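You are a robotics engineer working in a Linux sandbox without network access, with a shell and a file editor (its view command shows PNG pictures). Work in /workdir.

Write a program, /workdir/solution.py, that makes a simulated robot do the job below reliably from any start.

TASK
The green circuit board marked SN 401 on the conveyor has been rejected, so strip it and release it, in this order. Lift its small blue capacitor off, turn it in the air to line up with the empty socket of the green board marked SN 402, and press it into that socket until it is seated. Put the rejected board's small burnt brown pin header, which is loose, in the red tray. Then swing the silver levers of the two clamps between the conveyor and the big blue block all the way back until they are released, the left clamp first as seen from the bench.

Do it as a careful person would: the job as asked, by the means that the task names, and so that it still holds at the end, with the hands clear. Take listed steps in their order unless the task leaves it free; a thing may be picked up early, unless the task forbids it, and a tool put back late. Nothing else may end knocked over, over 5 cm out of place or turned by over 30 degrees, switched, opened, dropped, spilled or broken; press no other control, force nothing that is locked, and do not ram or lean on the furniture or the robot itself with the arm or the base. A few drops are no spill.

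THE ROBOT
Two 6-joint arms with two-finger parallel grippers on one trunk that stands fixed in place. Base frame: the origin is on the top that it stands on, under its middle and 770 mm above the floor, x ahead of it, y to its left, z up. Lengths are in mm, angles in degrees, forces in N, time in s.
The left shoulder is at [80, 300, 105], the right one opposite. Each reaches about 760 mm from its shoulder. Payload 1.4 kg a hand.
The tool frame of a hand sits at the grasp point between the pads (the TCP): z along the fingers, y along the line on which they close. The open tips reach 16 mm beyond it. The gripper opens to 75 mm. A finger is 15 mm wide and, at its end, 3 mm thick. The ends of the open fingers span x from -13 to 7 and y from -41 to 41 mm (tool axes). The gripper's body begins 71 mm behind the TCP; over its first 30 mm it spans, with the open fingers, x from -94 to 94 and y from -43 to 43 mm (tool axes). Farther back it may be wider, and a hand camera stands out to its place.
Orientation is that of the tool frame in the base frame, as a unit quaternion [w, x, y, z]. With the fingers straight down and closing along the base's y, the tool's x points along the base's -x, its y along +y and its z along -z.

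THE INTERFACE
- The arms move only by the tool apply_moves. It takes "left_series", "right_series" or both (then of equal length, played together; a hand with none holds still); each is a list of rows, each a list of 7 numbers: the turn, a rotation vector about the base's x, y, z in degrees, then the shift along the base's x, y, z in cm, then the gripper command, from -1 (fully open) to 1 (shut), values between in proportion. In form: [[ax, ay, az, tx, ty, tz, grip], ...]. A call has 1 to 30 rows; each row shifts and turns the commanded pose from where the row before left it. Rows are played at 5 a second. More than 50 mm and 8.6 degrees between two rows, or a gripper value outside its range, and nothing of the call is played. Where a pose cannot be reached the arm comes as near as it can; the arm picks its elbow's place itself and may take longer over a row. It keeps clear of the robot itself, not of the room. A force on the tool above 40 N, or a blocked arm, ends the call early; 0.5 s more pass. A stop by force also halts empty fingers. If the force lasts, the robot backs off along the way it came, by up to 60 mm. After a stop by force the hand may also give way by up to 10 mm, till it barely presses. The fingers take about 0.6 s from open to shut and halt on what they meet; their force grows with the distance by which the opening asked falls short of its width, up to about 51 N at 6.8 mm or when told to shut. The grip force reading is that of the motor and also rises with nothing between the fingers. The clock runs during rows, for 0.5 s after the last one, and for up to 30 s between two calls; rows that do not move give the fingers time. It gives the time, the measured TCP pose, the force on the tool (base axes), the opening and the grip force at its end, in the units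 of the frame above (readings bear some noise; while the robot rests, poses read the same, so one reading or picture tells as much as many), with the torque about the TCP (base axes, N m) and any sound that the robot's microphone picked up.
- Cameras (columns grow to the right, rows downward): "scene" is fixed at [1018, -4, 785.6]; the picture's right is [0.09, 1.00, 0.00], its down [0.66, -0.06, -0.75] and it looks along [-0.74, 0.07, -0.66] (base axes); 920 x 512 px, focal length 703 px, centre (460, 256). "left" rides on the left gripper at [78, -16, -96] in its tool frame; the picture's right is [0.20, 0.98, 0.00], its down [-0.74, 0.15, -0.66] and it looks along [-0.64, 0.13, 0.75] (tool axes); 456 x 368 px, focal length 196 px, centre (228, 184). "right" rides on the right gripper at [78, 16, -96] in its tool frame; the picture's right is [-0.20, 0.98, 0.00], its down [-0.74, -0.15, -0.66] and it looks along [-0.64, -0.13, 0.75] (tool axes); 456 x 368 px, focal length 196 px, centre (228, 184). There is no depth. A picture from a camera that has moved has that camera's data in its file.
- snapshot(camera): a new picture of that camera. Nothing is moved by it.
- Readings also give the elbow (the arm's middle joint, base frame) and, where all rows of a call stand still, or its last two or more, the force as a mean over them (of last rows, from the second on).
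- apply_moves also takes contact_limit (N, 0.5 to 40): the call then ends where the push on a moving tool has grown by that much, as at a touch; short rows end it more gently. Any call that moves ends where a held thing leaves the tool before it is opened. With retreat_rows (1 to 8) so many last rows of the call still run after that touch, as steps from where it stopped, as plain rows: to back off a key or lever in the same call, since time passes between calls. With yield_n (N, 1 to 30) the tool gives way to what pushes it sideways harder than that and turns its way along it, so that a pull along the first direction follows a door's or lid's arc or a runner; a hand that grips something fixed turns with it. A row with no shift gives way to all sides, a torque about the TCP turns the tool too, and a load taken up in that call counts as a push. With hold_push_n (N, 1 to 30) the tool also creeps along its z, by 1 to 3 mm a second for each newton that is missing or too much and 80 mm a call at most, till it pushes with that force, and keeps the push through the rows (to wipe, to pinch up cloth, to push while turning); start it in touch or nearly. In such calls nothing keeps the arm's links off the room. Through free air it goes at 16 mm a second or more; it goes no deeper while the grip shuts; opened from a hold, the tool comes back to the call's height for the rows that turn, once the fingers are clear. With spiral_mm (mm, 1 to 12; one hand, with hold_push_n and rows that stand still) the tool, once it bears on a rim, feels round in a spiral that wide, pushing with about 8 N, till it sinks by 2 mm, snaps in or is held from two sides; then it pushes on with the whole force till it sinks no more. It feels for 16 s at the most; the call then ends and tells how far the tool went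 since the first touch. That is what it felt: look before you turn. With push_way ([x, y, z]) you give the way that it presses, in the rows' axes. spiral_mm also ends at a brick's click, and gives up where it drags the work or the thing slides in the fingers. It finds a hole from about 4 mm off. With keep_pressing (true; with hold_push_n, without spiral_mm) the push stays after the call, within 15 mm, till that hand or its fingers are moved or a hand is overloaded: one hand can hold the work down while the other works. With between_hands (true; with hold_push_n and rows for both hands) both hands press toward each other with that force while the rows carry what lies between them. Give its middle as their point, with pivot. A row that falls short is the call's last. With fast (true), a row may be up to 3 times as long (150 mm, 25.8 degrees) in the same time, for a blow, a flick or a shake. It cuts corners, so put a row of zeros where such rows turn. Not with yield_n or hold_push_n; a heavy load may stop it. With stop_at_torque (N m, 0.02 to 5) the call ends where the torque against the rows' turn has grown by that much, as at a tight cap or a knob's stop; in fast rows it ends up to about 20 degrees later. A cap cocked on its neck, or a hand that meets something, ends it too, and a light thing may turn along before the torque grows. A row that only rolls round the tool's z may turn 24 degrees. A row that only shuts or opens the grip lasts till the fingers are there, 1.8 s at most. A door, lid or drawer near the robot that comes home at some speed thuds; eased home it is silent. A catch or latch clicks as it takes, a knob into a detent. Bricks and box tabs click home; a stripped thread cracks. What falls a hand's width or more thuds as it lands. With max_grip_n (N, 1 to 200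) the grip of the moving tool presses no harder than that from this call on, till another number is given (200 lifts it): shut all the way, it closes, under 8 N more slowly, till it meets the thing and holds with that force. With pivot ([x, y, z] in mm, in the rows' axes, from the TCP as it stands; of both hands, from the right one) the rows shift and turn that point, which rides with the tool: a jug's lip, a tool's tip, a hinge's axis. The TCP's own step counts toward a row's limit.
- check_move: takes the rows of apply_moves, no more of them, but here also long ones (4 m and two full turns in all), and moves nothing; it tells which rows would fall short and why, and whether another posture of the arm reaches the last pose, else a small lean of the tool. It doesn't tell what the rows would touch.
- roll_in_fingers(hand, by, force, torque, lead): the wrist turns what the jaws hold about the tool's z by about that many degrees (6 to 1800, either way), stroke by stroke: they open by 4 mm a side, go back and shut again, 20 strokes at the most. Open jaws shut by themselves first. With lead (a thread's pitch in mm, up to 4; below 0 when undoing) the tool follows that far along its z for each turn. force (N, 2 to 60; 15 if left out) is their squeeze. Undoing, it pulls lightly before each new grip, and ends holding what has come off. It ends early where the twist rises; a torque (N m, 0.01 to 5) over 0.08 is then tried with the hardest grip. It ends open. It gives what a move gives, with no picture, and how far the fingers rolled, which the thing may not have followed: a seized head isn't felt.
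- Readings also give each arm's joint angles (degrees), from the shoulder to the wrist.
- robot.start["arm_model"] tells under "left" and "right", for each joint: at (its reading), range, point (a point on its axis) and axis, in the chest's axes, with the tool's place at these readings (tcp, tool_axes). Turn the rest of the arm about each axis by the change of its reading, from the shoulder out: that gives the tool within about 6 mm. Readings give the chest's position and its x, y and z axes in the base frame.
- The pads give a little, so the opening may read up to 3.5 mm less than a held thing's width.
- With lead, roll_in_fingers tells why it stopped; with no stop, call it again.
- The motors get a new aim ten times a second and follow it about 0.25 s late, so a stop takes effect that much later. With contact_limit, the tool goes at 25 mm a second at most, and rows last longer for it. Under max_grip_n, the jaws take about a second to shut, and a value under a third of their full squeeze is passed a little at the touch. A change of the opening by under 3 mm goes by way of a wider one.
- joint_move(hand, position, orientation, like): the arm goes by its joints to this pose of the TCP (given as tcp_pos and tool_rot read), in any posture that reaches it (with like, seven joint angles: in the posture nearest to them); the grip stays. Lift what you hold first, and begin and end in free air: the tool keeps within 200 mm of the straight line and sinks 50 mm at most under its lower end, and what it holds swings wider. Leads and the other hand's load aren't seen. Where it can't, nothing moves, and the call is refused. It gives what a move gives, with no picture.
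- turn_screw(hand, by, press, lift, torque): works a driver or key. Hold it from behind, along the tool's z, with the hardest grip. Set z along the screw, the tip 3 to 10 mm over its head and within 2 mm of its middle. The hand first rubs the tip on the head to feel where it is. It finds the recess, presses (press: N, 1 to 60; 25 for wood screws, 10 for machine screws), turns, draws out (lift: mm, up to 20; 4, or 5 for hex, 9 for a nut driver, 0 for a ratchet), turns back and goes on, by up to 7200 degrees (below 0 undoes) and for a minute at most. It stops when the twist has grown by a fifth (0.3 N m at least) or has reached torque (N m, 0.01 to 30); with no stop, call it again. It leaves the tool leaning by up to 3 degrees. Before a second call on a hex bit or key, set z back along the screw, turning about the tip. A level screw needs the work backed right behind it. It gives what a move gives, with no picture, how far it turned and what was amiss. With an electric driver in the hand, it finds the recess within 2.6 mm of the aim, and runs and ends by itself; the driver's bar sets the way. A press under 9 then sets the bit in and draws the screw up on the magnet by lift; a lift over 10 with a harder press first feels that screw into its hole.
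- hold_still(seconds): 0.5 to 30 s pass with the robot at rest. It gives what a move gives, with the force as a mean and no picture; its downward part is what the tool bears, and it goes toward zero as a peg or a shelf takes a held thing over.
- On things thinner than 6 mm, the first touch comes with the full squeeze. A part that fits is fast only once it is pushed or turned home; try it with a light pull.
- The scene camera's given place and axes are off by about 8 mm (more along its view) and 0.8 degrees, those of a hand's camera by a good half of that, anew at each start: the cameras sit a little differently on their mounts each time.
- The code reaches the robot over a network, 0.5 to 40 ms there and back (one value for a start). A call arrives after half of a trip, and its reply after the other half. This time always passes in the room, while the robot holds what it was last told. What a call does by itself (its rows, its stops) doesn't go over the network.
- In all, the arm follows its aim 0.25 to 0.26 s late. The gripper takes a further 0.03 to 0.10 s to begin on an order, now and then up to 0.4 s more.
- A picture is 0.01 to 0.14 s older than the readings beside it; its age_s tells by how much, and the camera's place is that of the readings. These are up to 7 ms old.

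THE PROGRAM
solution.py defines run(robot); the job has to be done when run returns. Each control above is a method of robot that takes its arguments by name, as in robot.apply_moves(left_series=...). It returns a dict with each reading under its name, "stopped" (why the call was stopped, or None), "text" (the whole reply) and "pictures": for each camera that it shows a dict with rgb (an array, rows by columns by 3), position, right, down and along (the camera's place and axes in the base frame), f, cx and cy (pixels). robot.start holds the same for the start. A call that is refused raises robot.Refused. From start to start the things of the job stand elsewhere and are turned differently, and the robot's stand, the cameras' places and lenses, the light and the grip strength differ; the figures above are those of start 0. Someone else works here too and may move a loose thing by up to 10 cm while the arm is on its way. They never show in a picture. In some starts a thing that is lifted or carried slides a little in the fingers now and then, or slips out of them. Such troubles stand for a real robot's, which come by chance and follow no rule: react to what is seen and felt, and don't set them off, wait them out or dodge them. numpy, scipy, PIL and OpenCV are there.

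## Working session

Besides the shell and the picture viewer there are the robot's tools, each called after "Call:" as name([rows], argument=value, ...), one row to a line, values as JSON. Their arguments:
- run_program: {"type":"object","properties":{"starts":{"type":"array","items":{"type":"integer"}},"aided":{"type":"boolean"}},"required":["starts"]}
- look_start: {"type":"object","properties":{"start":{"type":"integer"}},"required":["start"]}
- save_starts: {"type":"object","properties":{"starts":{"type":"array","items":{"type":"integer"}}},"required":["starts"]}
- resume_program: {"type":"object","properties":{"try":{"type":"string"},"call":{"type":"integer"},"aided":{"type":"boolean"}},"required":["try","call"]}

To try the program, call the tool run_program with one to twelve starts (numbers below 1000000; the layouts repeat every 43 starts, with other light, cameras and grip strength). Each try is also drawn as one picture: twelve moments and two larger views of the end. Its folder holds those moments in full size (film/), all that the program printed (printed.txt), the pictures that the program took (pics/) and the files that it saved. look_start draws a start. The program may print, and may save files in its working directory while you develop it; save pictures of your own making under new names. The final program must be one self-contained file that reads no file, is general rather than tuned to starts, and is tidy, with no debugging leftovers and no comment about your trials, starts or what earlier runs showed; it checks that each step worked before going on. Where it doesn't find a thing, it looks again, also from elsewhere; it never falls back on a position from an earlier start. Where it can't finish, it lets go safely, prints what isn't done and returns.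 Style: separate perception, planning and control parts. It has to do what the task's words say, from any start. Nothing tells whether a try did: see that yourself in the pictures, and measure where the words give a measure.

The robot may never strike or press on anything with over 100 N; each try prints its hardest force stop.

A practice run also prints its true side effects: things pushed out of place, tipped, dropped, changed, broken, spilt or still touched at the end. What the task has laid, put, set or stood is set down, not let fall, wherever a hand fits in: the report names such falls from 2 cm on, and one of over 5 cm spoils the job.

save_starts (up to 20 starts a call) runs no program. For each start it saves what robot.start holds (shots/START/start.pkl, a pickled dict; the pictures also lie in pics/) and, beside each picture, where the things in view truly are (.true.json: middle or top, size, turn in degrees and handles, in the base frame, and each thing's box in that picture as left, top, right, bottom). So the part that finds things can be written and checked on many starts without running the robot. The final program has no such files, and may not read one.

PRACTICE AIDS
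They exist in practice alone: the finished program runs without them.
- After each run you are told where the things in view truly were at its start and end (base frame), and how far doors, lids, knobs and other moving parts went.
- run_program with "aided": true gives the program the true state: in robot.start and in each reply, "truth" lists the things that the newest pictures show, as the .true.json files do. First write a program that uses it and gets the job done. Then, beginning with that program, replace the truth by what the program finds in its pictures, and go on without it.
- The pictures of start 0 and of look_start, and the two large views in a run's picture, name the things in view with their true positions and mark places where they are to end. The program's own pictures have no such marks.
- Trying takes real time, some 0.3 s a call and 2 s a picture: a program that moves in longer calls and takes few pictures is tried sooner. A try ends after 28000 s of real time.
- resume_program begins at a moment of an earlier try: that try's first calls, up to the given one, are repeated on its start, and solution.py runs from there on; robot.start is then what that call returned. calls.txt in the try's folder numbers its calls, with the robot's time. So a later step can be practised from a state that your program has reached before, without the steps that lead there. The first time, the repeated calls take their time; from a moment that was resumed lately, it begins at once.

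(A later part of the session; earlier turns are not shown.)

```bash
cd /workdir; cat src/d_search.py src/e_fingers.py src/f_shapes.py src/g_cell.py
```

```text
Plan = namedtuple("Plan", "rgb seen corner cell")


def plan_view(view, height, low, high, cell):
    """The picture laid onto a level plane, between two corners; x runs along the columns."""
    xs, ys = np.meshgrid(np.arange(low[0], high[0], cell), np.arange(low[1], high[1], cell))
    pixels, depth = view.project(np.stack([xs, ys, np.full(xs.shape, float(height))], -1))
    seen = view.shows(pixels, depth, margin=1)
    grain = cell * view.focal / np.median(depth[seen]) if seen.any() else 1
    smooth = cv2.GaussianBlur(view.rgb, (0, 0), max(0.4, 0.35 * grain))
    return Plan(view.sample(smooth, pixels), seen, np.array(low, float), cell)


def paint(patches, yaw, cell, radius):
    """A turned pattern of (part, value) patches on a ground of zero."""
    fine = 4
    size = 2 * radius + 1
    canvas = np.zeros((size * fine, size * fine), np.float32)
    for part, value in patches:
        (x0, y0, _), (x1, y1, _) = part.low, part.high
        corners = apply(flat_pose((0, 0, 0), yaw), [[x0, y0, 0], [x1, y0, 0], [x1, y1, 0], [x0, y1, 0]])
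        corners = (corners[:, :2] / cell + radius + 0.5) * fine - 0.5
        cv2.fillConvexPoly(canvas, np.rint(corners * 16).astype(np.int32), float(value), shift=4)
    return cv2.resize(canvas, (size, size), interpolation=cv2.INTER_AREA)


def match_pattern(plan, layers, yaws, height, count):
    """The likeliest poses of a pattern. Each layer is an image of the plan and its patches."""
    extent = max(np.hypot(*part.high[:2]) for _, patches in layers for part, _ in patches)
    radius = int(extent / plan.cell) + 1
    best = np.full(plan.seen.shape, -np.inf, np.float32)
    best_yaw = np.zeros(plan.seen.shape)
    for yaw in yaws:
        score = 0
        for image, patches in layers:
            pattern = paint(patches, yaw, plan.cell, radius)
            score = score + cv2.filter2D(image * plan.seen, -1, pattern / np.abs(pattern).sum(),
                                         borderType=cv2.BORDER_CONSTANT)
        best_yaw[score > best] = yaw
        best = np.maximum(best, score)
    found = []
    for _ in range(count):
        row, column = np.unravel_index(np.argmax(best), best.shape)
        place = plan.corner + plan.cell * np.array([column, row])
        found.append((float(best[row, column]), flat_pose([*place, height], best_yaw[row, column])))
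        cv2.circle(best, (int(column), int(row)), max(2, radius // 4), -np.inf, -1)
    return found


def board_guesses(view, height, low, high, yaws):
    """Places where a board may lie, by its pattern of dark and pale parts and by its green."""
    plan = plan_view(view, height, low, high, 2.5)
    green = np.clip((tint(plan.rgb, (-0.8, 1, -0.2)) - 0.03) / 0.1, 0, 1)
    light = np.log(plan.rgb @ np.array([0.4, 0.5, 0.1], np.float32) + 20)
    relief = (light - cv2.medianBlur((40 * light).astype(np.uint8), 15) / np.float32(40)) * plan.seen
    relief = np.clip(relief / (np.sqrt(cv2.GaussianBlur(relief ** 2, (0, 0), 8)) + 0.05), -1.5, 1.5)
    shape = [(block(0, 0, 182, 106, 0, GREEN), -1), (BOARD[0], 1)] + [(part, 0) for part in BOARD[1:]]
    marks = [(part._replace(low=np.subtract(part.low, 4), high=np.add(part.high, 4)), 0.4)
             for part in BOARD if part.cue == DARK]
    marks += [(part, {DARK: -1, PALE: 0.7, GOLD: 0.3}.get(part.cue, 0)) for part in BOARD[1:]]
    guesses = match_pattern(plan, [(green, shape), (relief, marks)], yaws, height, 3)
    return [guess for score, guess in guesses if score > 0.15]


def search_board(view, height, near, radius, yaws, pivot, blockers=()):
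    """The best fit of a board within a radius of a place, allowing for a misplaced camera."""
    doubt = [20, 20, 12, 4, 4, 5]
    across = unit(np.cross([0, 0, 1], view.camera[:3, 2]))
    best = Fit(None, 0.0, 0, None)
    for pitch, rise in ((0, 0), (4, 0), (-4, 0), (0, -12), (0, 12), (4, -12), (-4, 12), (4, 12), (-4, -12)):
        error = pose(np.add(pivot, [0, 0, rise]), turn(across * pitch)) @ pose(-np.asarray(pivot))
        trial = view.within(inverse(error))
        for guess in board_guesses(trial, height, near[:2] - radius - 90, near[:2] + radius + 90, yaws):
            fit = fit_model([view], BOARD, guess, doubt, 7, pivot, blockers, inverse(error) @ guess)
            best = max(best, fit, key=lambda fit: fit.support * fit.count)
        if best.support > 0.6 and best.count > 100:
            break
    return best


# The edges of the wide open fingers that stand out in the left hand's camera (tool frame).
FINGER_OUTLINES = np.array([
    [(6.2, -50.4, -25.3), (6, -45, -11.8), (5.8, -40.3, 14.6), (6.4, -37.5, 15.2),
     (-5.1, -37.5, 14.7), (-19.9, -37.6, -2.4)],
    [(2.8, 58.2, -31.3), (3.6, 47.6, -8.6), (7.2, 39.7, 14.2), (4.9, 38.1, 15.6),
     (-4.8, 37.8, 14.6), (-20.7, 37.3, -5.3)]])
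# Cuts through a finger: their z, the x of its back, and its thickness. Its front is at x = 7.
FINGER_CUTS = np.array([(16, -5, 3), (8, -11, 5), (0, -17, 7), (-8, -23, 9), (-20, -31, 14),
                        (-32, -39, 20), (-46, -48, 28), (-66, -52, 27)], float)
GRIPPER_BODY = Part((-94, -48, -101), (8, 48, -66))
FULL_OPENING = 75.0


def finger_corners(opening):
    corners = np.array([(x, opening / 2 + y, z) for z, back, thickness in FINGER_CUTS
                        for x, y in ((7, 0), (7, thickness), (back, 0), (back, 0.4 * thickness))])
    return corners, corners * [1, -1, 1]


def finger_boxes(opening):
    return [Part(np.minimum(low, high), np.maximum(low, high)) for corners in finger_corners(opening + 2)
            for low, high in zip(corners[1::4], corners[6::4])]


def fit_fingers(views, side):
    """Where the open fingers truly are, in views whose cameras are given in the tool frame."""
    parts = [Part(start, end, DARK, "line", (outline[0] + outline[-1]) / 2)
             for outline in FINGER_OUTLINES * [1, 1 if side == "left" else -1, 1]
             for start, end in zip(outline, outline[1:])]
    fits = [fit_model(views, parts, np.eye(4), [5, 5, 5, 0.5, 0.5, 0.5], 10, start=pose([x, y, 0]))
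            for x, y in itertools.product((-8, 0, 8), repeat=2)]
    return max(fits, key=lambda fit: fit.count)


def mask_gripper(view, tool, opening, load):
    """Mark what a gripper and the corners of its load hide in a view as not usable."""
    for corners in (*finger_corners(opening), corners_of(GRIPPER_BODY), *load):
        pixels, depth = view.project(apply(tool, corners))
        if depth.min() > 5:
            cv2.fillConvexPoly(view.usable, cv2.convexHull(np.rint(pixels).astype(np.int32)), 0)
    view.usable = cv2.erode(view.usable, np.ones((3, 3), np.uint8))


def squared(held):
    """A held part's pose in the tool frame, set flat and midway between the pads."""
    normal = held[:3, np.argmax(np.abs(held[1, :3]))]
    return pose(held[:3, 3] * [1, 0, 1], turn(np.degrees(np.cross(normal, [0, normal[1], 0]))) @ held[:3, :3])


def fit_held(view, thing, held, opening, blockers):
    """Where a thing lies between the fingers; the view and the blockers are given in the tool frame.

    A picture tells little about the thing's distance, so that is kept unless it has slid.
    """
    sight = held[:3, 3] - view.camera[:3, 3]
    frame = pose(rotation=turn([0, np.degrees(np.arctan2(sight[0], sight[2])), 0]))
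    view, held = view.within(frame), inverse(frame) @ squared(held)
    view.usable = np.ones_like(view.usable)
    blockers = [(parts, inverse(frame) @ place) for parts, place in [(finger_boxes(opening), np.eye(4)), *blockers]]
    fit = fit_model([view], thing.parts, held, [2, 0.7, 0.2, 0.3, 3, 0.3], 4, blockers=blockers)
    if fit.support < 0.7 or thing.shift(held, fit.pose) > 3:
        slid = [pose(held[:3, 3] + [x, 0, z], turn([0, pitch, 0]) @ held[:3, :3])
                for x, z, pitch in itertools.product((0, -6, 6), (0, -6, 6), (0, -15, 15))]
        fits = [fit_model([view], thing.parts, held, [8, 0.7, 5, 0.3, 15, 0.3], 6, blockers=blockers, start=start)
                for start in slid]
        fit = max(fit, *fits, key=lambda fit: fit.support * fit.count)
    return fit._replace(pose=frame @ fit.pose)


Match = namedtuple("Match", "pose overlap shown area")


class Blob:
    """A patch of one colour in a view, filled out to its hull, to lay silhouettes over."""

    def __init__(self, view, contour):
        self.view = view
        left, top, width, height = cv2.boundingRect(contour)
        margin = 4 + int(0.7 * max(width, height))
        self.corner = np.maximum([left - margin, top - margin], 0)
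        self.usable = view.usable[self.corner[1]:top + height + margin, self.corner[0]:left + width + margin]
        self.mask = self.fill(contour[:, 0])
        self.area = cv2.countNonZero(self.mask)
        self.middle = self.middle_of(self.mask)

    def fill(self, pixels):
        hull = cv2.convexHull(np.rint((pixels - self.corner) * 16).astype(np.int32))
        return cv2.fillConvexPoly(np.zeros_like(self.usable), hull, 1, shift=4) & self.usable

    def middle_of(self, mask):
        moments = cv2.moments(mask, True)
        return self.corner + np.array([moments["m10"], moments["m01"]]) / max(moments["m00"], 1)

    def silhouette(self, corners, frame):
        return self.fill(self.view.project(apply(frame, corners))[0])

    def overlap(self, corners, frame):
        drawn = self.silhouette(corners, frame)
        return cv2.countNonZero(drawn & self.mask) / max(cv2.countNonZero(drawn | self.mask), 1)

    def centred(self, corners, frame):
        """A pose shifted on its level so that its silhouette is centred on the blob."""
        height = apply(frame, corners)[:, 2].mean()
        middle = self.view.ground(self.middle, height)
        frame = pose(middle - apply(frame, corners).mean(0)) @ frame
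        for _ in range(2):
            drawn = self.silhouette(corners, frame)
            if drawn.any():
                frame = pose(middle - self.view.ground(self.middle_of(drawn), height)) @ frame
        return frame

    def improve(self, corners, frame):
        """Shift and turn a pose on its level for as long as the overlap grows."""
        best = self.overlap(corners, frame)
        for step in np.array([8, 4, 2, 1]) * np.ptp(corners[:, 0]) / 100:
            angle = 100 * step / np.ptp(corners[:, 0])
            moves = [flat_pose((sign * step * x, sign * step * y, 0), sign * angle * z)
                     for x, y, z in np.eye(3) for sign in (1, -1)]
            for _ in range(6):
                trials = [pose(frame[:3, 3]) @ move @ pose(-frame[:3, 3]) @ frame for move in moves]
                overlaps = [self.overlap(corners, trial) for trial in trials]
                if max(overlaps) <= best:
                    break
                best, frame = max(overlaps), trials[int(np.argmax(overlaps))]
        return frame

    def match(self, corners, frame):
        pixels = self.view.project(apply(frame, corners))[0].astype(np.float32)
        whole = max(cv2.contourArea(cv2.convexHull(pixels)), 1)
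        return Match(frame, self.overlap(corners, frame), self.area / whole, self.area)


def find_shapes(view, thing, level, near, radius):
    """Match a thing's silhouette, resting on a level near a place, to each patch of its colour."""
    mask = thing.colour(cv2.GaussianBlur(view.rgb, (0, 0), 0.7)).astype(np.uint8) & view.usable
    mask = cv2.morphologyEx(mask, cv2.MORPH_CLOSE, np.ones((3, 3), np.uint8))
    mask = cv2.morphologyEx(mask, cv2.MORPH_OPEN, np.ones((3, 3), np.uint8))
    corners = thing.corners
    for contour in cv2.findContours(mask, cv2.RETR_EXTERNAL, cv2.CHAIN_APPROX_SIMPLE)[0]:
        blob = Blob(view, contour)
        place = view.ground(blob.middle, level + np.ptp(corners[:, 2]) / 2)
        expected = np.prod(np.ptp(corners, axis=0)[:2]) * (view.focal / view.project(place)[1]) ** 2
        if np.linalg.norm((place - near)[:2]) > radius or not 0.2 < blob.area / expected < 4:
            continue
        for stance in thing.stances:
            starts = [blob.centred(corners, flat_pose((0, 0, level), yaw) @ stance) for yaw in range(0, 180, 15)]
            starts.sort(key=lambda start: -blob.overlap(corners, start))
            for frame in [blob.improve(corners, start) for start in starts[:2]] + starts:
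                yield blob.match(corners, frame)


def inside_and_round(view, thing, frame):
    """The colours within a thing's silhouette and those round it; None if too little of it shows."""
    pixels, depth = view.project(apply(frame, thing.corners))
    hull = cv2.convexHull(np.rint(pixels).astype(np.int32))
    drawn = cv2.fillConvexPoly(np.zeros_like(view.usable), hull, 1)
    inside = view.rgb[cv2.erode(drawn, None) & view.usable > 0]
    ring = view.rgb[(cv2.dilate(drawn, None, iterations=3) - cv2.dilate(drawn, None)) & view.usable > 0]
    if depth.min() < 10 or min(len(inside), len(ring)) < 8 or len(inside) < 0.3 * cv2.contourArea(hull):
        return None
    return inside, ring


def fit_resting(view, thing, guess, blockers):
    """Refine a small part's pose on its level. Gives a merit, which is zero if it is not there, and the pose."""
    colours = inside_and_round(view, thing, guess)
    if colours is None:
        return 0.0, guess
    parts = [thing.parts[0]._replace(cue=NOT_RED)] if is_red(colours[1]).mean() > 0.5 else thing.parts
    fit = fit_model([view], parts, guess, [2.5, 2.5, 0.3, 0.3, 0.3, 6], 4, blockers=blockers)
    colours = inside_and_round(view, thing, fit.pose)
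    if fit.support < 0.5 or colours is None or thing.colour(colours[0]).mean() < 0.55:
        return 0.0, guess
    unlike = np.mean(np.linalg.norm(colours[1] - np.median(colours[0], 0), axis=1) > 25)
    return (fit.support + 2 * unlike if unlike > 0.8 else 0.0), fit.pose


def find_lever(view, parts, guess, starts, doubt):
    """The best fit of a clamp's gleaming lever, whose angle may be off the guess by `doubt`."""

    def merit(fit):
        pixels = view.project(apply(fit.pose, np.outer(np.linspace(8, 23, 8), ROD)))[0]
        gleam = view.sample(view.rgb, pixels[None]).min(-1)
        return fit.support * np.mean((gleam / 255) ** 2)

    return max((fit_model([view], parts, guess, [2, 2, 2, 0.5, 0.5, doubt], 5, start=start) for start in starts),
               key=merit)


class Cell:
    """What is known of where the things are and how the levers stand, kept up from views."""

    def __init__(self):
        self.places = {}
        self.pivots = dict(PIVOTS)
        self.swings = dict.fromkeys(PIVOTS, CLAMPED)

    @property
    def station(self):
        return self.places[REJECTED] @ STATION

    def lever(self, clamp, swing=None):
        return self.station @ flat_pose(self.pivots[clamp], self.swings[clamp] if swing is None else swing)

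    def bearer(self, position):
        """The board or tray that lies under a position, if any."""
        for thing in (TRAY, SPARE, REJECTED):
            if thing in self.places:
                local = apply(inverse(self.places[thing]), position)
                if np.all(np.abs(local[:2]) < thing.parts[0].high[:2]) and local[2] > -20:
                    return thing
        return None

    def level_under(self, position):
        bearer = self.bearer(position)
        if bearer is None:
            return CONVEYOR_HEIGHT if position[2] > CONVEYOR_HEIGHT - 20 else 0.0
        return self.places[bearer][2, 3] + (TRAY_FLOOR if bearer is TRAY else 0)

    def put(self, thing, place):
        """Note where a thing is; what lies on it goes with it."""
        if thing.colour and abs(wrap(yaw_of(place) - yaw_of(self.places.get(thing, place)))) > 90:
            place = place @ flat_pose((0, 0, 0), 180)
        for rider in (CAPACITOR, HEADER):
            if rider in self.places and self.bearer(self.places[rider][:3, 3]) is thing:
                self.places[rider] = place @ inverse(self.places[thing]) @ self.places[rider]
        self.places[thing] = place

    def blockers(self, *things):
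        return [(thing.parts, self.places[thing]) for thing in things if thing in self.places]

    def read_overview(self, view, things):
        """Look for some things in a view of the whole cell. Gives those that were found."""
        found = []
        for thing in things:
            if thing is REJECTED:
                place = self.overview_board(view, CONVEYOR_HEIGHT, (400, -450), (780, 450), range(-120, -59, 5))
            elif thing is SPARE:
                place = self.overview_board(view, BOARD_THICKNESS, (-100, -600), (500, 600), range(0, 360, 6))
            else:
                place = self.find_loose(view, thing, np.array([300, 0, 0]), 650)
            if place is not None:
                self.put(thing, place)
                found.append(thing)
        return found

    @staticmethod
    def overview_board(view, height, low, high, yaws):
        fits = [fit_model([view], BOARD, guess, [10, 10, 8, 1, 1, 5], 4)
                for guess in board_guesses(view, height, low, high, yaws)]
        best = max(fits, key=lambda fit: fit.support, default=None)
        if best is None or best.support < 0.45:
            return None
        middle = view.ground(view.project(best.pose[:3, 3])[0], height)
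        return flat_pose(middle, yaw_of(best.pose))

    def find_board(self, view, board, near, pivot, radius):
        """A board's pose in a hand's view, whose camera may be off about a pivot, or None."""
        blockers = self.blockers(CAPACITOR, HEADER)
        if board in self.places:
            fit = fit_model([view], BOARD, self.places[board], [4, 4, 3, 1.5, 1.5, 1.5], 6, pivot, blockers)
            if fit.support > 0.6 and fit.count > 80:
                return fit.pose
        if radius > 0:
            height, yaws = ((CONVEYOR_HEIGHT, range(-120, -59, 5)) if board is REJECTED
                            else (BOARD_THICKNESS, range(0, 360, 6)))
            fit = search_board(view, height, near, radius, yaws, pivot, blockers)
            if fit.support > 0.55 and fit.count > 80:
                return fit.pose
        return None

    def find_loose(self, view, thing, near, radius):
        """The pose of the tray or of a small part within a radius of a place, or None."""
        known = self.places.get(thing)
        conveyor = self.places[REJECTED][2, 3] if REJECTED in self.places else CONVEYOR_HEIGHT
        levels = {0.0} if thing is TRAY else {0.0, conveyor}
        if known is not None and thing is not TRAY:
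            level = self.level_under(known[:3, 3])
            levels = {level} | {other for other in levels if abs(other - level) > 20}
        matches = [match for level in levels for match in find_shapes(view, thing, level, near, radius)
                   if match.overlap > 0.45 and match.shown > 0.4 and self.can_rest(view, match.pose, level)]
        if thing is TRAY:
            best = max(matches, key=lambda match: match.area * match.overlap, default=None)
            return best.pose if best and best.overlap > 0.65 else None
        blockers = self.blockers(REJECTED, SPARE)
        fits = [fit_resting(view, thing, match.pose, blockers) for match in matches]
        if known is not None:
            merit, place = fit_resting(view, thing, known, blockers)
            fits.append((1.08 * merit, place))
        merit, place = max(fits, key=lambda fit: fit[0], default=(0.0, None))
        return place if merit else None

    def can_rest(self, view, place, level):
        """Whether the bench or the conveyor, whichever is on that level, bears a place in plain view."""
        if REJECTED not in self.places:
            return True
        local, eye = apply(inverse(self.station), [place[:3, 3], view.camera[:3, 3]])
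        if level > CONVEYOR_HEIGHT / 2:
            return -110 < local[0] < 85
        return local[0] < BENCH_EDGE and not hidden(local[None], eye, [CONVEYOR])[0]

    def read_swing(self, view, clamp):
        """Note how a lever stands in a view from above. Tells whether the view shows it."""
        starts = [self.station @ flat_pose(PIVOTS[clamp], swing) for swing in np.linspace(0, CLAMPED, 7)]
        fit = find_lever(view, LEVER_AND_ARM, starts[3], starts, 90)
        if fit.support < 0.22 or fit.count < 15:
            return False
        self.swings[clamp] = float(np.clip(yaw_of(inverse(self.station) @ fit.pose), 0, CLAMPED))
        return True

    def read_lever(self, view, clamp, swing_known):
        """Note where a lever is in a hand's view, and how it stands. Tells whether the view shows it."""
        guess = self.station @ flat_pose(PIVOTS[clamp], self.swings[clamp])
        swings = [self.swings[clamp]] if swing_known else np.linspace(0, CLAMPED, 5)
        starts = [pose([0, y, z]) @ self.lever(clamp, swing)
                  for swing in swings for y, z in ((0, 0), (-7, 0), (7, 0), (0, -6), (0, 6))]
        fit = find_lever(view, LEVER, guess, starts, 0.5 if swing_known else 40)
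        if fit.support < 0.6 or fit.count < 8:
            return False
        lever = inverse(self.station) @ fit.pose
        self.pivots[clamp], self.swings[clamp] = lever[:3, 3], float(np.clip(yaw_of(lever), 0, CLAMPED))
        return True
```

```bash
cd /workdir; cat src/k_chain.py src/l_room.py src/m_plans.py
```

```text
# ======================================================================================
# Planning
# ======================================================================================


def tool_axes(heading, tilt, roll=0.0):
    """Fingers that lean forward from straight down; at no roll the camera is underneath."""
    return Rotation.from_euler("ZYZ", [heading, 180 - tilt, roll], degrees=True).as_matrix()


class Chain:
    """An arm's six joints: heading, shoulder, elbow, wrist pitch, wrist sway and roll."""

    AXES = np.array([[0, 0, 1], [0, 1, 0], [0, 1, 0], [0, 1, 0], [1, 0, 0], [0, 0, 1]], float)
    LEAST_BEND = 15.0

    def __init__(self, model, chest):
        moving = [k for k, (low, high) in enumerate(model["range"]) if high > low]
        points = np.array(model["point"])[moving] + chest
        axes = np.array(model["axis"])[moving]
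        tool = pose(np.add(model["tcp"], chest),
                    Rotation.from_matrix(np.transpose(model["tool_axes"])).as_matrix())
        wrist = points[5] + axes[5] * np.dot(points[4] - points[5], axes[5])
        self.foot = np.r_[points[0, :2], points[1, 2]]
        self.hand = apply(inverse(tool), wrist)
        self.links = np.linalg.norm(np.diff([self.foot, *points[1:4], wrist], axis=0), axis=1)
        joints = self.joints_for(tool)
        signs = np.sign(np.einsum("kij,kj,ki->k", self.frames(joints)[:6, :3, :3], self.AXES, axes))
        spans = np.array(model["range"])[moving] - np.array(model["at"])[moving, None]
        self.limits = np.sort(joints[:, None] + signs[:, None] * spans, axis=1)
        self.limits[2, 0] = self.LEAST_BEND

    def frames(self, joints):
        """The frame after each joint, and the tool's; for one posture or an array of them."""
        joints = np.asarray(joints, float)
        steps = np.tile(np.eye(4), joints.shape[:-1] + (7, 1, 1))
        steps[..., :6, :3, :3] = turn((joints[..., None] * self.AXES).reshape(-1, 3)).reshape(
            joints.shape + (3, 3))
        steps[..., 0, :3, 3] = self.foot
        steps[..., 1, 0, 3] = self.links[0]
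        steps[..., 2:5, 2, 3] = self.links[1:]
        steps[..., 6, :3, 3] = -self.hand
        for k in range(1, 7):
            steps[..., k, :, :] = steps[..., k - 1, :, :] @ steps[..., k, :, :]
        return steps

    def tool(self, joints):
        return self.frames(joints)[..., 6, :, :]

    def joints_for(self, tools):
        """The posture, elbow up, for one or more tool poses; stretched out where they are too far."""
        tools = np.asarray(tools)
        x, y, z = np.moveaxis(tools[..., :3, :3] @ self.hand + tools[..., :3, 3] - self.foot, -1, 0)
        heading = np.arctan2(y, x)
        cos, sin = np.cos(heading)[..., None], np.sin(heading)[..., None]
        ahead = cos * tools[..., 0, :3] + sin * tools[..., 1, :3]
        across = cos * tools[..., 1, :3] - sin * tools[..., 0, :3]
        pitch = np.arctan2(ahead[..., 2], tools[..., 2, 2]) % (2 * np.pi)
        sway = -np.arcsin(np.clip(across[..., 2], -1, 1))
        roll = np.arctan2(across[..., 0], across[..., 1])
        offset, upper, fore, last = self.links
        out, up = np.hypot(x, y) - offset - last * np.sin(pitch), z - last * np.cos(pitch)
        elbow = np.arccos(np.clip((out ** 2 + up ** 2 - upper ** 2 - fore ** 2) / (2 * upper * fore), -1, 1))
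        shoulder = np.arctan2(out, up) - np.arctan2(fore * np.sin(elbow), upper + fore * np.cos(elbow))
        return np.degrees(np.stack([heading, shoulder, elbow, pitch - shoulder - elbow, sway, roll], -1))

    def slack(self, joints):
        """How far the nearest joint is from its end."""
        return np.minimum(joints - self.limits[:, 0], self.limits[:, 1] - joints).min(-1)


# The furniture, in the station's frame.
FURNITURE = [
    CONVEYOR, Part((-105, -900, -400), (-82, 900, -12)),
    Part((245, -200, 0), (500, 250, 200)),
    Part((86, 46, 0), (128, 114, 36)), Part((86, -82, 0), (128, -13, 34)),
    Part((-570, 425, -160), (-220, 900, -10)), Part((-620, -900, -160), (-190, -505, -60))]
# Where furniture may stand as long as the station has not been found, in the base frame.
UNSEEN_FURNITURE = [Part((410, -900, 0), (900, 900, 215)), Part((-200, 340, 0), (410, 900, 150)),
                    Part((-200, -900, 0), (410, -380, 100))]
BENCH_AND_POLE = [block(0, 0, 3000, 3000, 100, foot=-100), block(0, 0, 36, 36, 1000), block(0, 0, 84, 84, 95)]
CLAMP_ARM = [Part((-4, -4, -8), (4, 52, 0)), Part((-17, 40, -45), (4, 55, 0))]
CLAMP_HANDLE = [Part((-4, -22, 0), (15, 4, 15))]
BULK = {
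    REJECTED: BOARD[1:2], SPARE: BOARD[:2], CAPACITOR: CAPACITOR.parts[:1],
    HEADER: [block(0, 0, 18, 10, 11, foot=-2.5)],
    TRAY: [block(x, y, length, width, 32) for x, y, length, width in
           [(78, 0, 4, 110), (-78, 0, 4, 110), (0, 53, 160, 4), (0, -53, 160, 4)]]}

# Balls round an arm: (number of the joint frame, centre, radius). The tool's frame is number 6.
ARM_BALLS = [(1, (0, 0, 130), 42), (2, (0, 0, 0), 48), (2, (-20, 0, 65), 45), (2, (-20, 0, 125), 42),
             (2, (-10, 0, 190), 42), (3, (0, 0, 0), 42), (3, (-40, 0, 74), 36), (4, (0, 0, 0), 36),
             (6, (-44, 0, -125), 34), (6, (-68, -22, -82), 30), (6, (-68, 22, -82), 30),
             (6, (-18, -22, -84), 28), (6, (-18, 22, -84), 28), (6, (-62, 0, -52), 20),
             (6, (10, 0, -118), 16), (6, (45, -10, -112), 14), (6, (85, -17, -103), 15)]
FOOT_BALLS = np.array([(0, 0, -85, 40), (0, 0, -45, 40), (0, 0, 0, 45)], float)


def obstacles(cell, without=None):
    """The boxes that an arm has to keep clear of, as (parts, pose)."""
    boxes = [(BENCH_AND_POLE, np.eye(4))]
    boxes += [(BULK[thing], place) for thing, place in cell.places.items() if thing is not without]
    if REJECTED not in cell.places:
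        return boxes + [(UNSEEN_FURNITURE, np.eye(4))]
    boxes += [(CLAMP_ARM + CLAMP_HANDLE, cell.lever(clamp)) for clamp in PIVOTS if clamp != without]
    return boxes + [(FURNITURE, cell.station)]


class Body:
    """An arm with its fingers and its load, wrapped in balls."""

    def __init__(self, chain, side, opening, load=()):
        self.chain = chain
        fingers = np.concatenate(finger_corners(opening))
        balls = [(number, np.multiply(centre, [1, 1 if side == "left" else -1, 1]), radius)
                 for number, centre, radius in ARM_BALLS] + [(6, point, 0) for point in (*fingers, *load)]
        self.numbers, self.centres, self.radii = (np.array(column) for column in zip(*balls))
        self.tips = np.r_[np.zeros(len(ARM_BALLS)), fingers[:, 2] >= 0, np.ones(len(load))] > 0

    def centres_in(self, postures):
        frames = self.chain.frames(postures)[..., self.numbers, :3, :]
        return np.einsum("...kij,kj->...ki", frames[..., :3], self.centres) + frames[..., 3]

    def balls(self, posture):
        arm = np.c_[self.centres_in(posture), self.radii][:len(ARM_BALLS)]
        return np.r_[arm, FOOT_BALLS + [*self.chain.foot, 0]]


def joint_distance(first, second):
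    return np.linalg.norm((first - second) * [1, 1, 0.8, 0.5, 0.4, 0.3], axis=-1)


class Space:
    """The free space of one arm among boxes and the balls of the other arm."""

    def __init__(self, body, boxes, balls):
        self.body, self.chain = body, body.chain
        pairs = [(part, frame) for parts, frame in boxes for part in parts]
        self.into = inverse([frame @ pose(np.add(part.low, part.high) / 2) for part, frame in pairs])
        self.halves = np.array([np.subtract(part.high, part.low) / 2 for part, _ in pairs])
        self.balls = np.r_[balls, FOOT_BALLS + [*self.chain.foot, 0]]

    def clearance(self, postures, touching=False):
        """The least gap in each posture. When `touching`, the tips and the load may graze a floor."""
        centres = self.body.centres_in(np.atleast_2d(postures))
        grazing = self.body.tips & touching
        centres[:, grazing, 2] += 5
        gaps = np.full(centres.shape[:2], np.inf)
        for into, half in zip(self.into, self.halves):
            beyond = np.abs(apply(into, centres)) - half
            gaps = np.minimum(gaps, np.linalg.norm(np.maximum(beyond, 0), axis=-1) + np.minimum(beyond.max(-1), 0))
        for ball in self.balls:
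            gaps = np.minimum(gaps, np.linalg.norm(centres - ball[:3], axis=-1) - ball[3])
        gaps -= self.body.radii
        return np.where(grazing & (gaps > 0), np.inf, gaps).min(-1)

    def ease(self, tools, margin=12.0, touching=True):
        """For each series of tool poses, how well the arm can take them all: 1 with room to spare."""
        postures = self.chain.joints_for(tools)
        ease = np.minimum(self.chain.slack(postures).min(-1) / 10, 1)
        for index in range(postures.shape[1]):
            open_to = ease > 0
            if open_to.any():
                ease[open_to] = np.minimum(ease[open_to], self.clearance(postures[open_to, index], touching) / margin)
        return ease

    def route(self, start, goal, margin=25.0):
        """Postures from start to goal between which the joints can move evenly, or None."""
        ends = np.array([start, goal])
        allowed = np.minimum(self.clearance(ends) - 3, margin)

        def free(first, second):
            postures = np.linspace(first, second, 2 + int(joint_distance(first, second) / 2.5))
            needed = np.min(allowed + 1.5 * joint_distance(postures[:, None], ends), 1)
            return np.all(self.clearance(postures) >= np.minimum(needed, margin))

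        if free(start, goal):
            return [start, goal]
        chance = np.random.default_rng(0)
        for count, spread in ((40, 12), (100, 25), (250, 45)):
            vias = start + (goal - start) * np.clip(chance.uniform(-0.3, 1.3, (count, 1)), 0, 1)
            vias += chance.normal(0, spread, (count, 6))
            vias = vias[(self.chain.slack(vias) > 6) & (self.clearance(vias) > margin)]
            firsts = [via for via in vias if free(start, via)]
            lasts = [via for via in vias if free(via, goal)]
            ways = sorted((np.array([start, first, last, goal]) for first in firsts for last in lasts),
                          key=lambda way: joint_distance(way[1:], way[:-1]).sum())
            for way in ways[:200]:
                if free(way[1], way[2]):
                    return list(way)
        return None


FEASIBLE = 0.3
Grasp = namedtuple("Grasp", "tool width cost")
Lookout = namedtuple("Lookout", "tool merit")


def best_of(ease, costs):
    """The index of the feasible choice whose ease most outweighs its cost, or None."""
    if len(ease) == 0 or ease.max() < FEASIBLE:
        return None
    return int(np.argmax(np.where(ease < FEASIBLE, -np.inf, ease - costs)))


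def approach(tools):
    """For one or more tool poses: hovering behind and above, close above, and the pose itself."""
    series = np.stack([tools] * 3, -3)
    series[..., 0, :2, 3] -= 40 * tools[..., :2, 2]
    series[..., :2, 2, 3] += [40, 16]
    return series


def plan_lookout(space, target, distance, lean=0.0, aside=0.0):
    """A tool pose from which the hand's camera sees a place, at about a wanted distance and lean."""
    outward = bearing(target - space.chain.foot)
    choices = np.array(list(itertools.product(range(0, 71, 5), range(-60, 61, 20), (0.75, 1, 1.25, 1.5, 1.8))))
    tools = np.array([pose(target, tool_axes(outward + swing, tilt)) @ pose([-25, 0, -distance * scale])
                      for tilt, swing, scale in choices])
    costs = np.abs(choices - [lean, aside, 1]) @ [1 / 150, 1 / 200, 0.4] + np.maximum(choices[:, 0] - 45, 0) / 50
    ease = space.ease(tools[:, None], 40, False) - 0.3
    best = best_of(ease, costs)
    return Lookout(None, -np.inf) if best is None else Lookout(tools[best], ease[best] - costs[best])


def grasps_for(thing):
    """Ways to take a small part from above: across its width or its length, at any lean."""
    length, width, _ = np.ptp(thing.corners, axis=0)
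    floor, side_cost, end_cost = (-1.0, 0.0, 0.25) if thing is CAPACITOR else (-3.0, 0.3, 0.0)
    grasps = []
    for heading, tilt in itertools.product(range(0, 360, 90), range(-10, 67, 2)):
        axes = tool_axes(heading, tilt)
        pad, lowest = axes @ [1, 0, 9], min((axes @ [x, 0, 16])[2] for x in (-5, 7))
        span, cost = (length, end_cost) if heading % 180 else (width, side_cost)
        grasps.append(Grasp(pose([-pad[0], -pad[1], floor - lowest], axes), span, cost + abs(tilt - 20) / 120))
    return grasps


def opening_for(width):
    return min(width + 10 + 0.7 * width, FULL_OPENING)


def targets_for(thing, cell):
    """The poses in which a small part may be left, and what each costs."""
    if thing is CAPACITOR:
        choices = list(itertools.product((0, 180), (0, -3, 3)))
        targets = [cell.places[SPARE] @ SEAT @ pose(rotation=turn([0, 0, yaw]) @ turn([0, pitch, 0]))
                   for yaw, pitch in choices]
        return np.array(targets), np.array([abs(pitch) / 8 for _, pitch in choices])
    choices = list(itertools.product((-45, 0, 45), (-20, 0, 20), range(0, 360, 30), (0, -25, 25)))
    targets = [cell.places[TRAY] @ flat_pose([x, y, TRAY_FLOOR + 6.5 + abs(roll) / 10], yaw)
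               @ pose(rotation=turn([roll, 0, 0])) for x, y, yaw, roll in choices]
    return np.array(targets), np.array([abs(x) / 250 + abs(y) / 120 + abs(roll) / 200 for x, y, _, roll in choices])


def plan_placing(space, held, targets, costs):
    """At which target to leave a held part, and how easy that is; None if none can be reached."""
    tools = targets @ inverse(held)
    ease = space.ease(approach(tools))
    best = best_of(ease, costs + np.degrees(np.arccos(-tools[:, 2, 2])) / 200)
    return (None, 0.0) if best is None else (best, max(ease[best] - costs[best] / 2, FEASIBLE))


def plan_picks(space_for, sides, thing, cell, direct=True):
    """The grasps that lift a part, the best first, as (merit, side, grasp).

    If `direct`, only those with which the same hand can also leave it at its target.
    """
    targets, costs = targets_for(thing, cell)
    grasps, picks = grasps_for(thing), []
    for side, width in itertools.product(sides, {grasp.width for grasp in grasps}):
        space = space_for(side, opening_for(width), thing)
        fitting = [grasp for grasp in grasps if grasp.width == width]
        eases = space.ease(approach(cell.places[thing] @ np.array([grasp.tool for grasp in fitting])))
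        for ease, grasp in sorted(zip(eases, fitting), key=lambda pair: pair[1].cost - pair[0]):
            if ease < FEASIBLE or (picks and ease - grasp.cost < max(pick[0] for pick in picks)):
                continue
            if direct:
                ease = min(ease, plan_placing(space, inverse(grasp.tool), targets, costs)[1])
            if ease >= FEASIBLE:
                picks.append((ease - grasp.cost, side, grasp))
    return sorted(picks, key=lambda pick: -pick[0])


def free_spots(cell):
    """Places on the bench where a small part can be set down and taken again."""
    spots = np.array([(x, y, 0) for x in range(150, 400, 35) for y in range(-315, 316, 35)], float)
    free = apply(inverse(cell.station), spots)[:, 0] < BENCH_EDGE - 45
    for thing in (SPARE, TRAY):
        beyond = np.abs(apply(inverse(cell.places[thing]), spots)[:, :2]) - thing.parts[0].high[:2]
        free &= beyond.max(1) > 50
    return spots[free]


def plan_stopover(space_for, side, thing, held, width, cell):
    """A pose on the bench that the holding hand reaches, and from which the target can be reached.

    The part is set down already lined up with its target wherever that is possible.
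    """
    targets, _ = targets_for(thing, cell)
    turns = np.arange(0, 360, 30)
    choices = list(itertools.product(free_spots(cell), turns))
    stops = np.array([flat_pose(spot, yaw_of(targets[0]) + angle) @ thing.stances[0] for spot, angle in choices])
    if len(stops) == 0:
        return None
    ease = space_for(side, opening_for(width), thing).ease(approach(stops @ inverse(held)))
    merits = ease - np.array([abs(wrap(angle, 180)) / 100 for _, angle in choices])
    merits -= np.linalg.norm((stops - targets[0])[:, :2, 3], axis=1) / 1500
    trial, best, best_merit = copy.copy(cell), None, -np.inf
    for index in [index for index in np.argsort(-merits) if ease[index] >= FEASIBLE][:40]:
        trial.places = {**cell.places, thing: stops[index]}
        onward = plan_picks(space_for, ("left", "right"), thing, trial)
        if onward and min(merits[index], onward[0][0]) > best_merit:
            best, best_merit = stops[index], min(merits[index], onward[0][0])
        if best_merit > min(0.7, merits[index]):
            break
    return best


def plan_press(space, top):
    """A pose in which the shut fingers bear on a point, under the wrist so that it does not give."""
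    outward = bearing(top - space.chain.foot)
    choices = list(itertools.product((10, 20, 0), range(-90, 91, 30)))
    tools = np.array([pose(top, tool_axes(outward + swing, tilt)) @ pose([-5, 0, -16]) for tilt, swing in choices])
    best = best_of(space.ease(approach(tools)), np.array([abs(tilt - 10) / 40 + abs(swing) / 400 for tilt, swing in choices]))
    return None if best is None else tools[best]


LEVER_OPENING, OVERSWING = 20.0, 7.0


def lever_grip(lever, heading, tilt):
    """The tool pose that holds a lever's rod flat between the pads."""
    rod, along = lever[:3, :3] @ ROD, tool_axes(heading, tilt)[:, 2]
    across = unit(np.cross(rod, along))
    axes = np.c_[np.cross(across, along), across, along]
    return pose(lever[:3, 3] + 20.5 * rod, axes) @ pose([-1, 0, -8])


def lever_approach(grip):
    return np.array([raised(grip @ pose([0, 0, -back]), up) for back, up in ((60, 25), (25, 10), (0, 0))])


Swing = namedtuple("Swing", "side headings tilt")


def swing_grips(swing, cell, clamp, angles):
    """The tool poses that take a lever through some angles."""
    headings = np.interp(angles, (0, CLAMPED), swing.headings)
    return [lever_grip(cell.lever(clamp, angle), heading, swing.tilt) for angle, heading in zip(angles, headings)]


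def plan_swing(space_for, sides, cell, clamp):
    """The hand, and its lean and headings, that swing a lever all the way back most easily."""
    angles = np.linspace(cell.swings[clamp], -OVERSWING, 6)
    swings, eases, costs = [], [], []
    for side in sides:
        spaces = [space_for(side, LEVER_OPENING if index in (0, 5) else 7, clamp,
                            [(CLAMP_ARM, cell.lever(clamp, max(angle, 0)))]) for index, angle in enumerate(angles)]
        outward = bearing(cell.lever(clamp)[:3, 3] - spaces[0].chain.foot)
        choices = list(itertools.product((-15, 0, 15, 30), (-15, 0, 15), range(40, 85, 2)))
        own = [Swing(side, (outward + last, outward + first), tilt) for first, last, tilt in choices]
        grips = [swing_grips(swing, cell, clamp, angles) for swing in own]
        series = [np.array([lever_approach(poses[index]) if index in (0, 5) else [poses[index]] for poses in grips])
                  for index in range(len(angles))]
        swings += own
        eases += list(np.min([space.ease(tools) for space, tools in zip(spaces, series)], 0))
        costs += [(abs(first) + abs(last)) / 300 + tilt / 100 for first, last, tilt in choices]
    best = best_of(np.array(eases), np.array(costs))
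    return None if best is None else swings[best]
```

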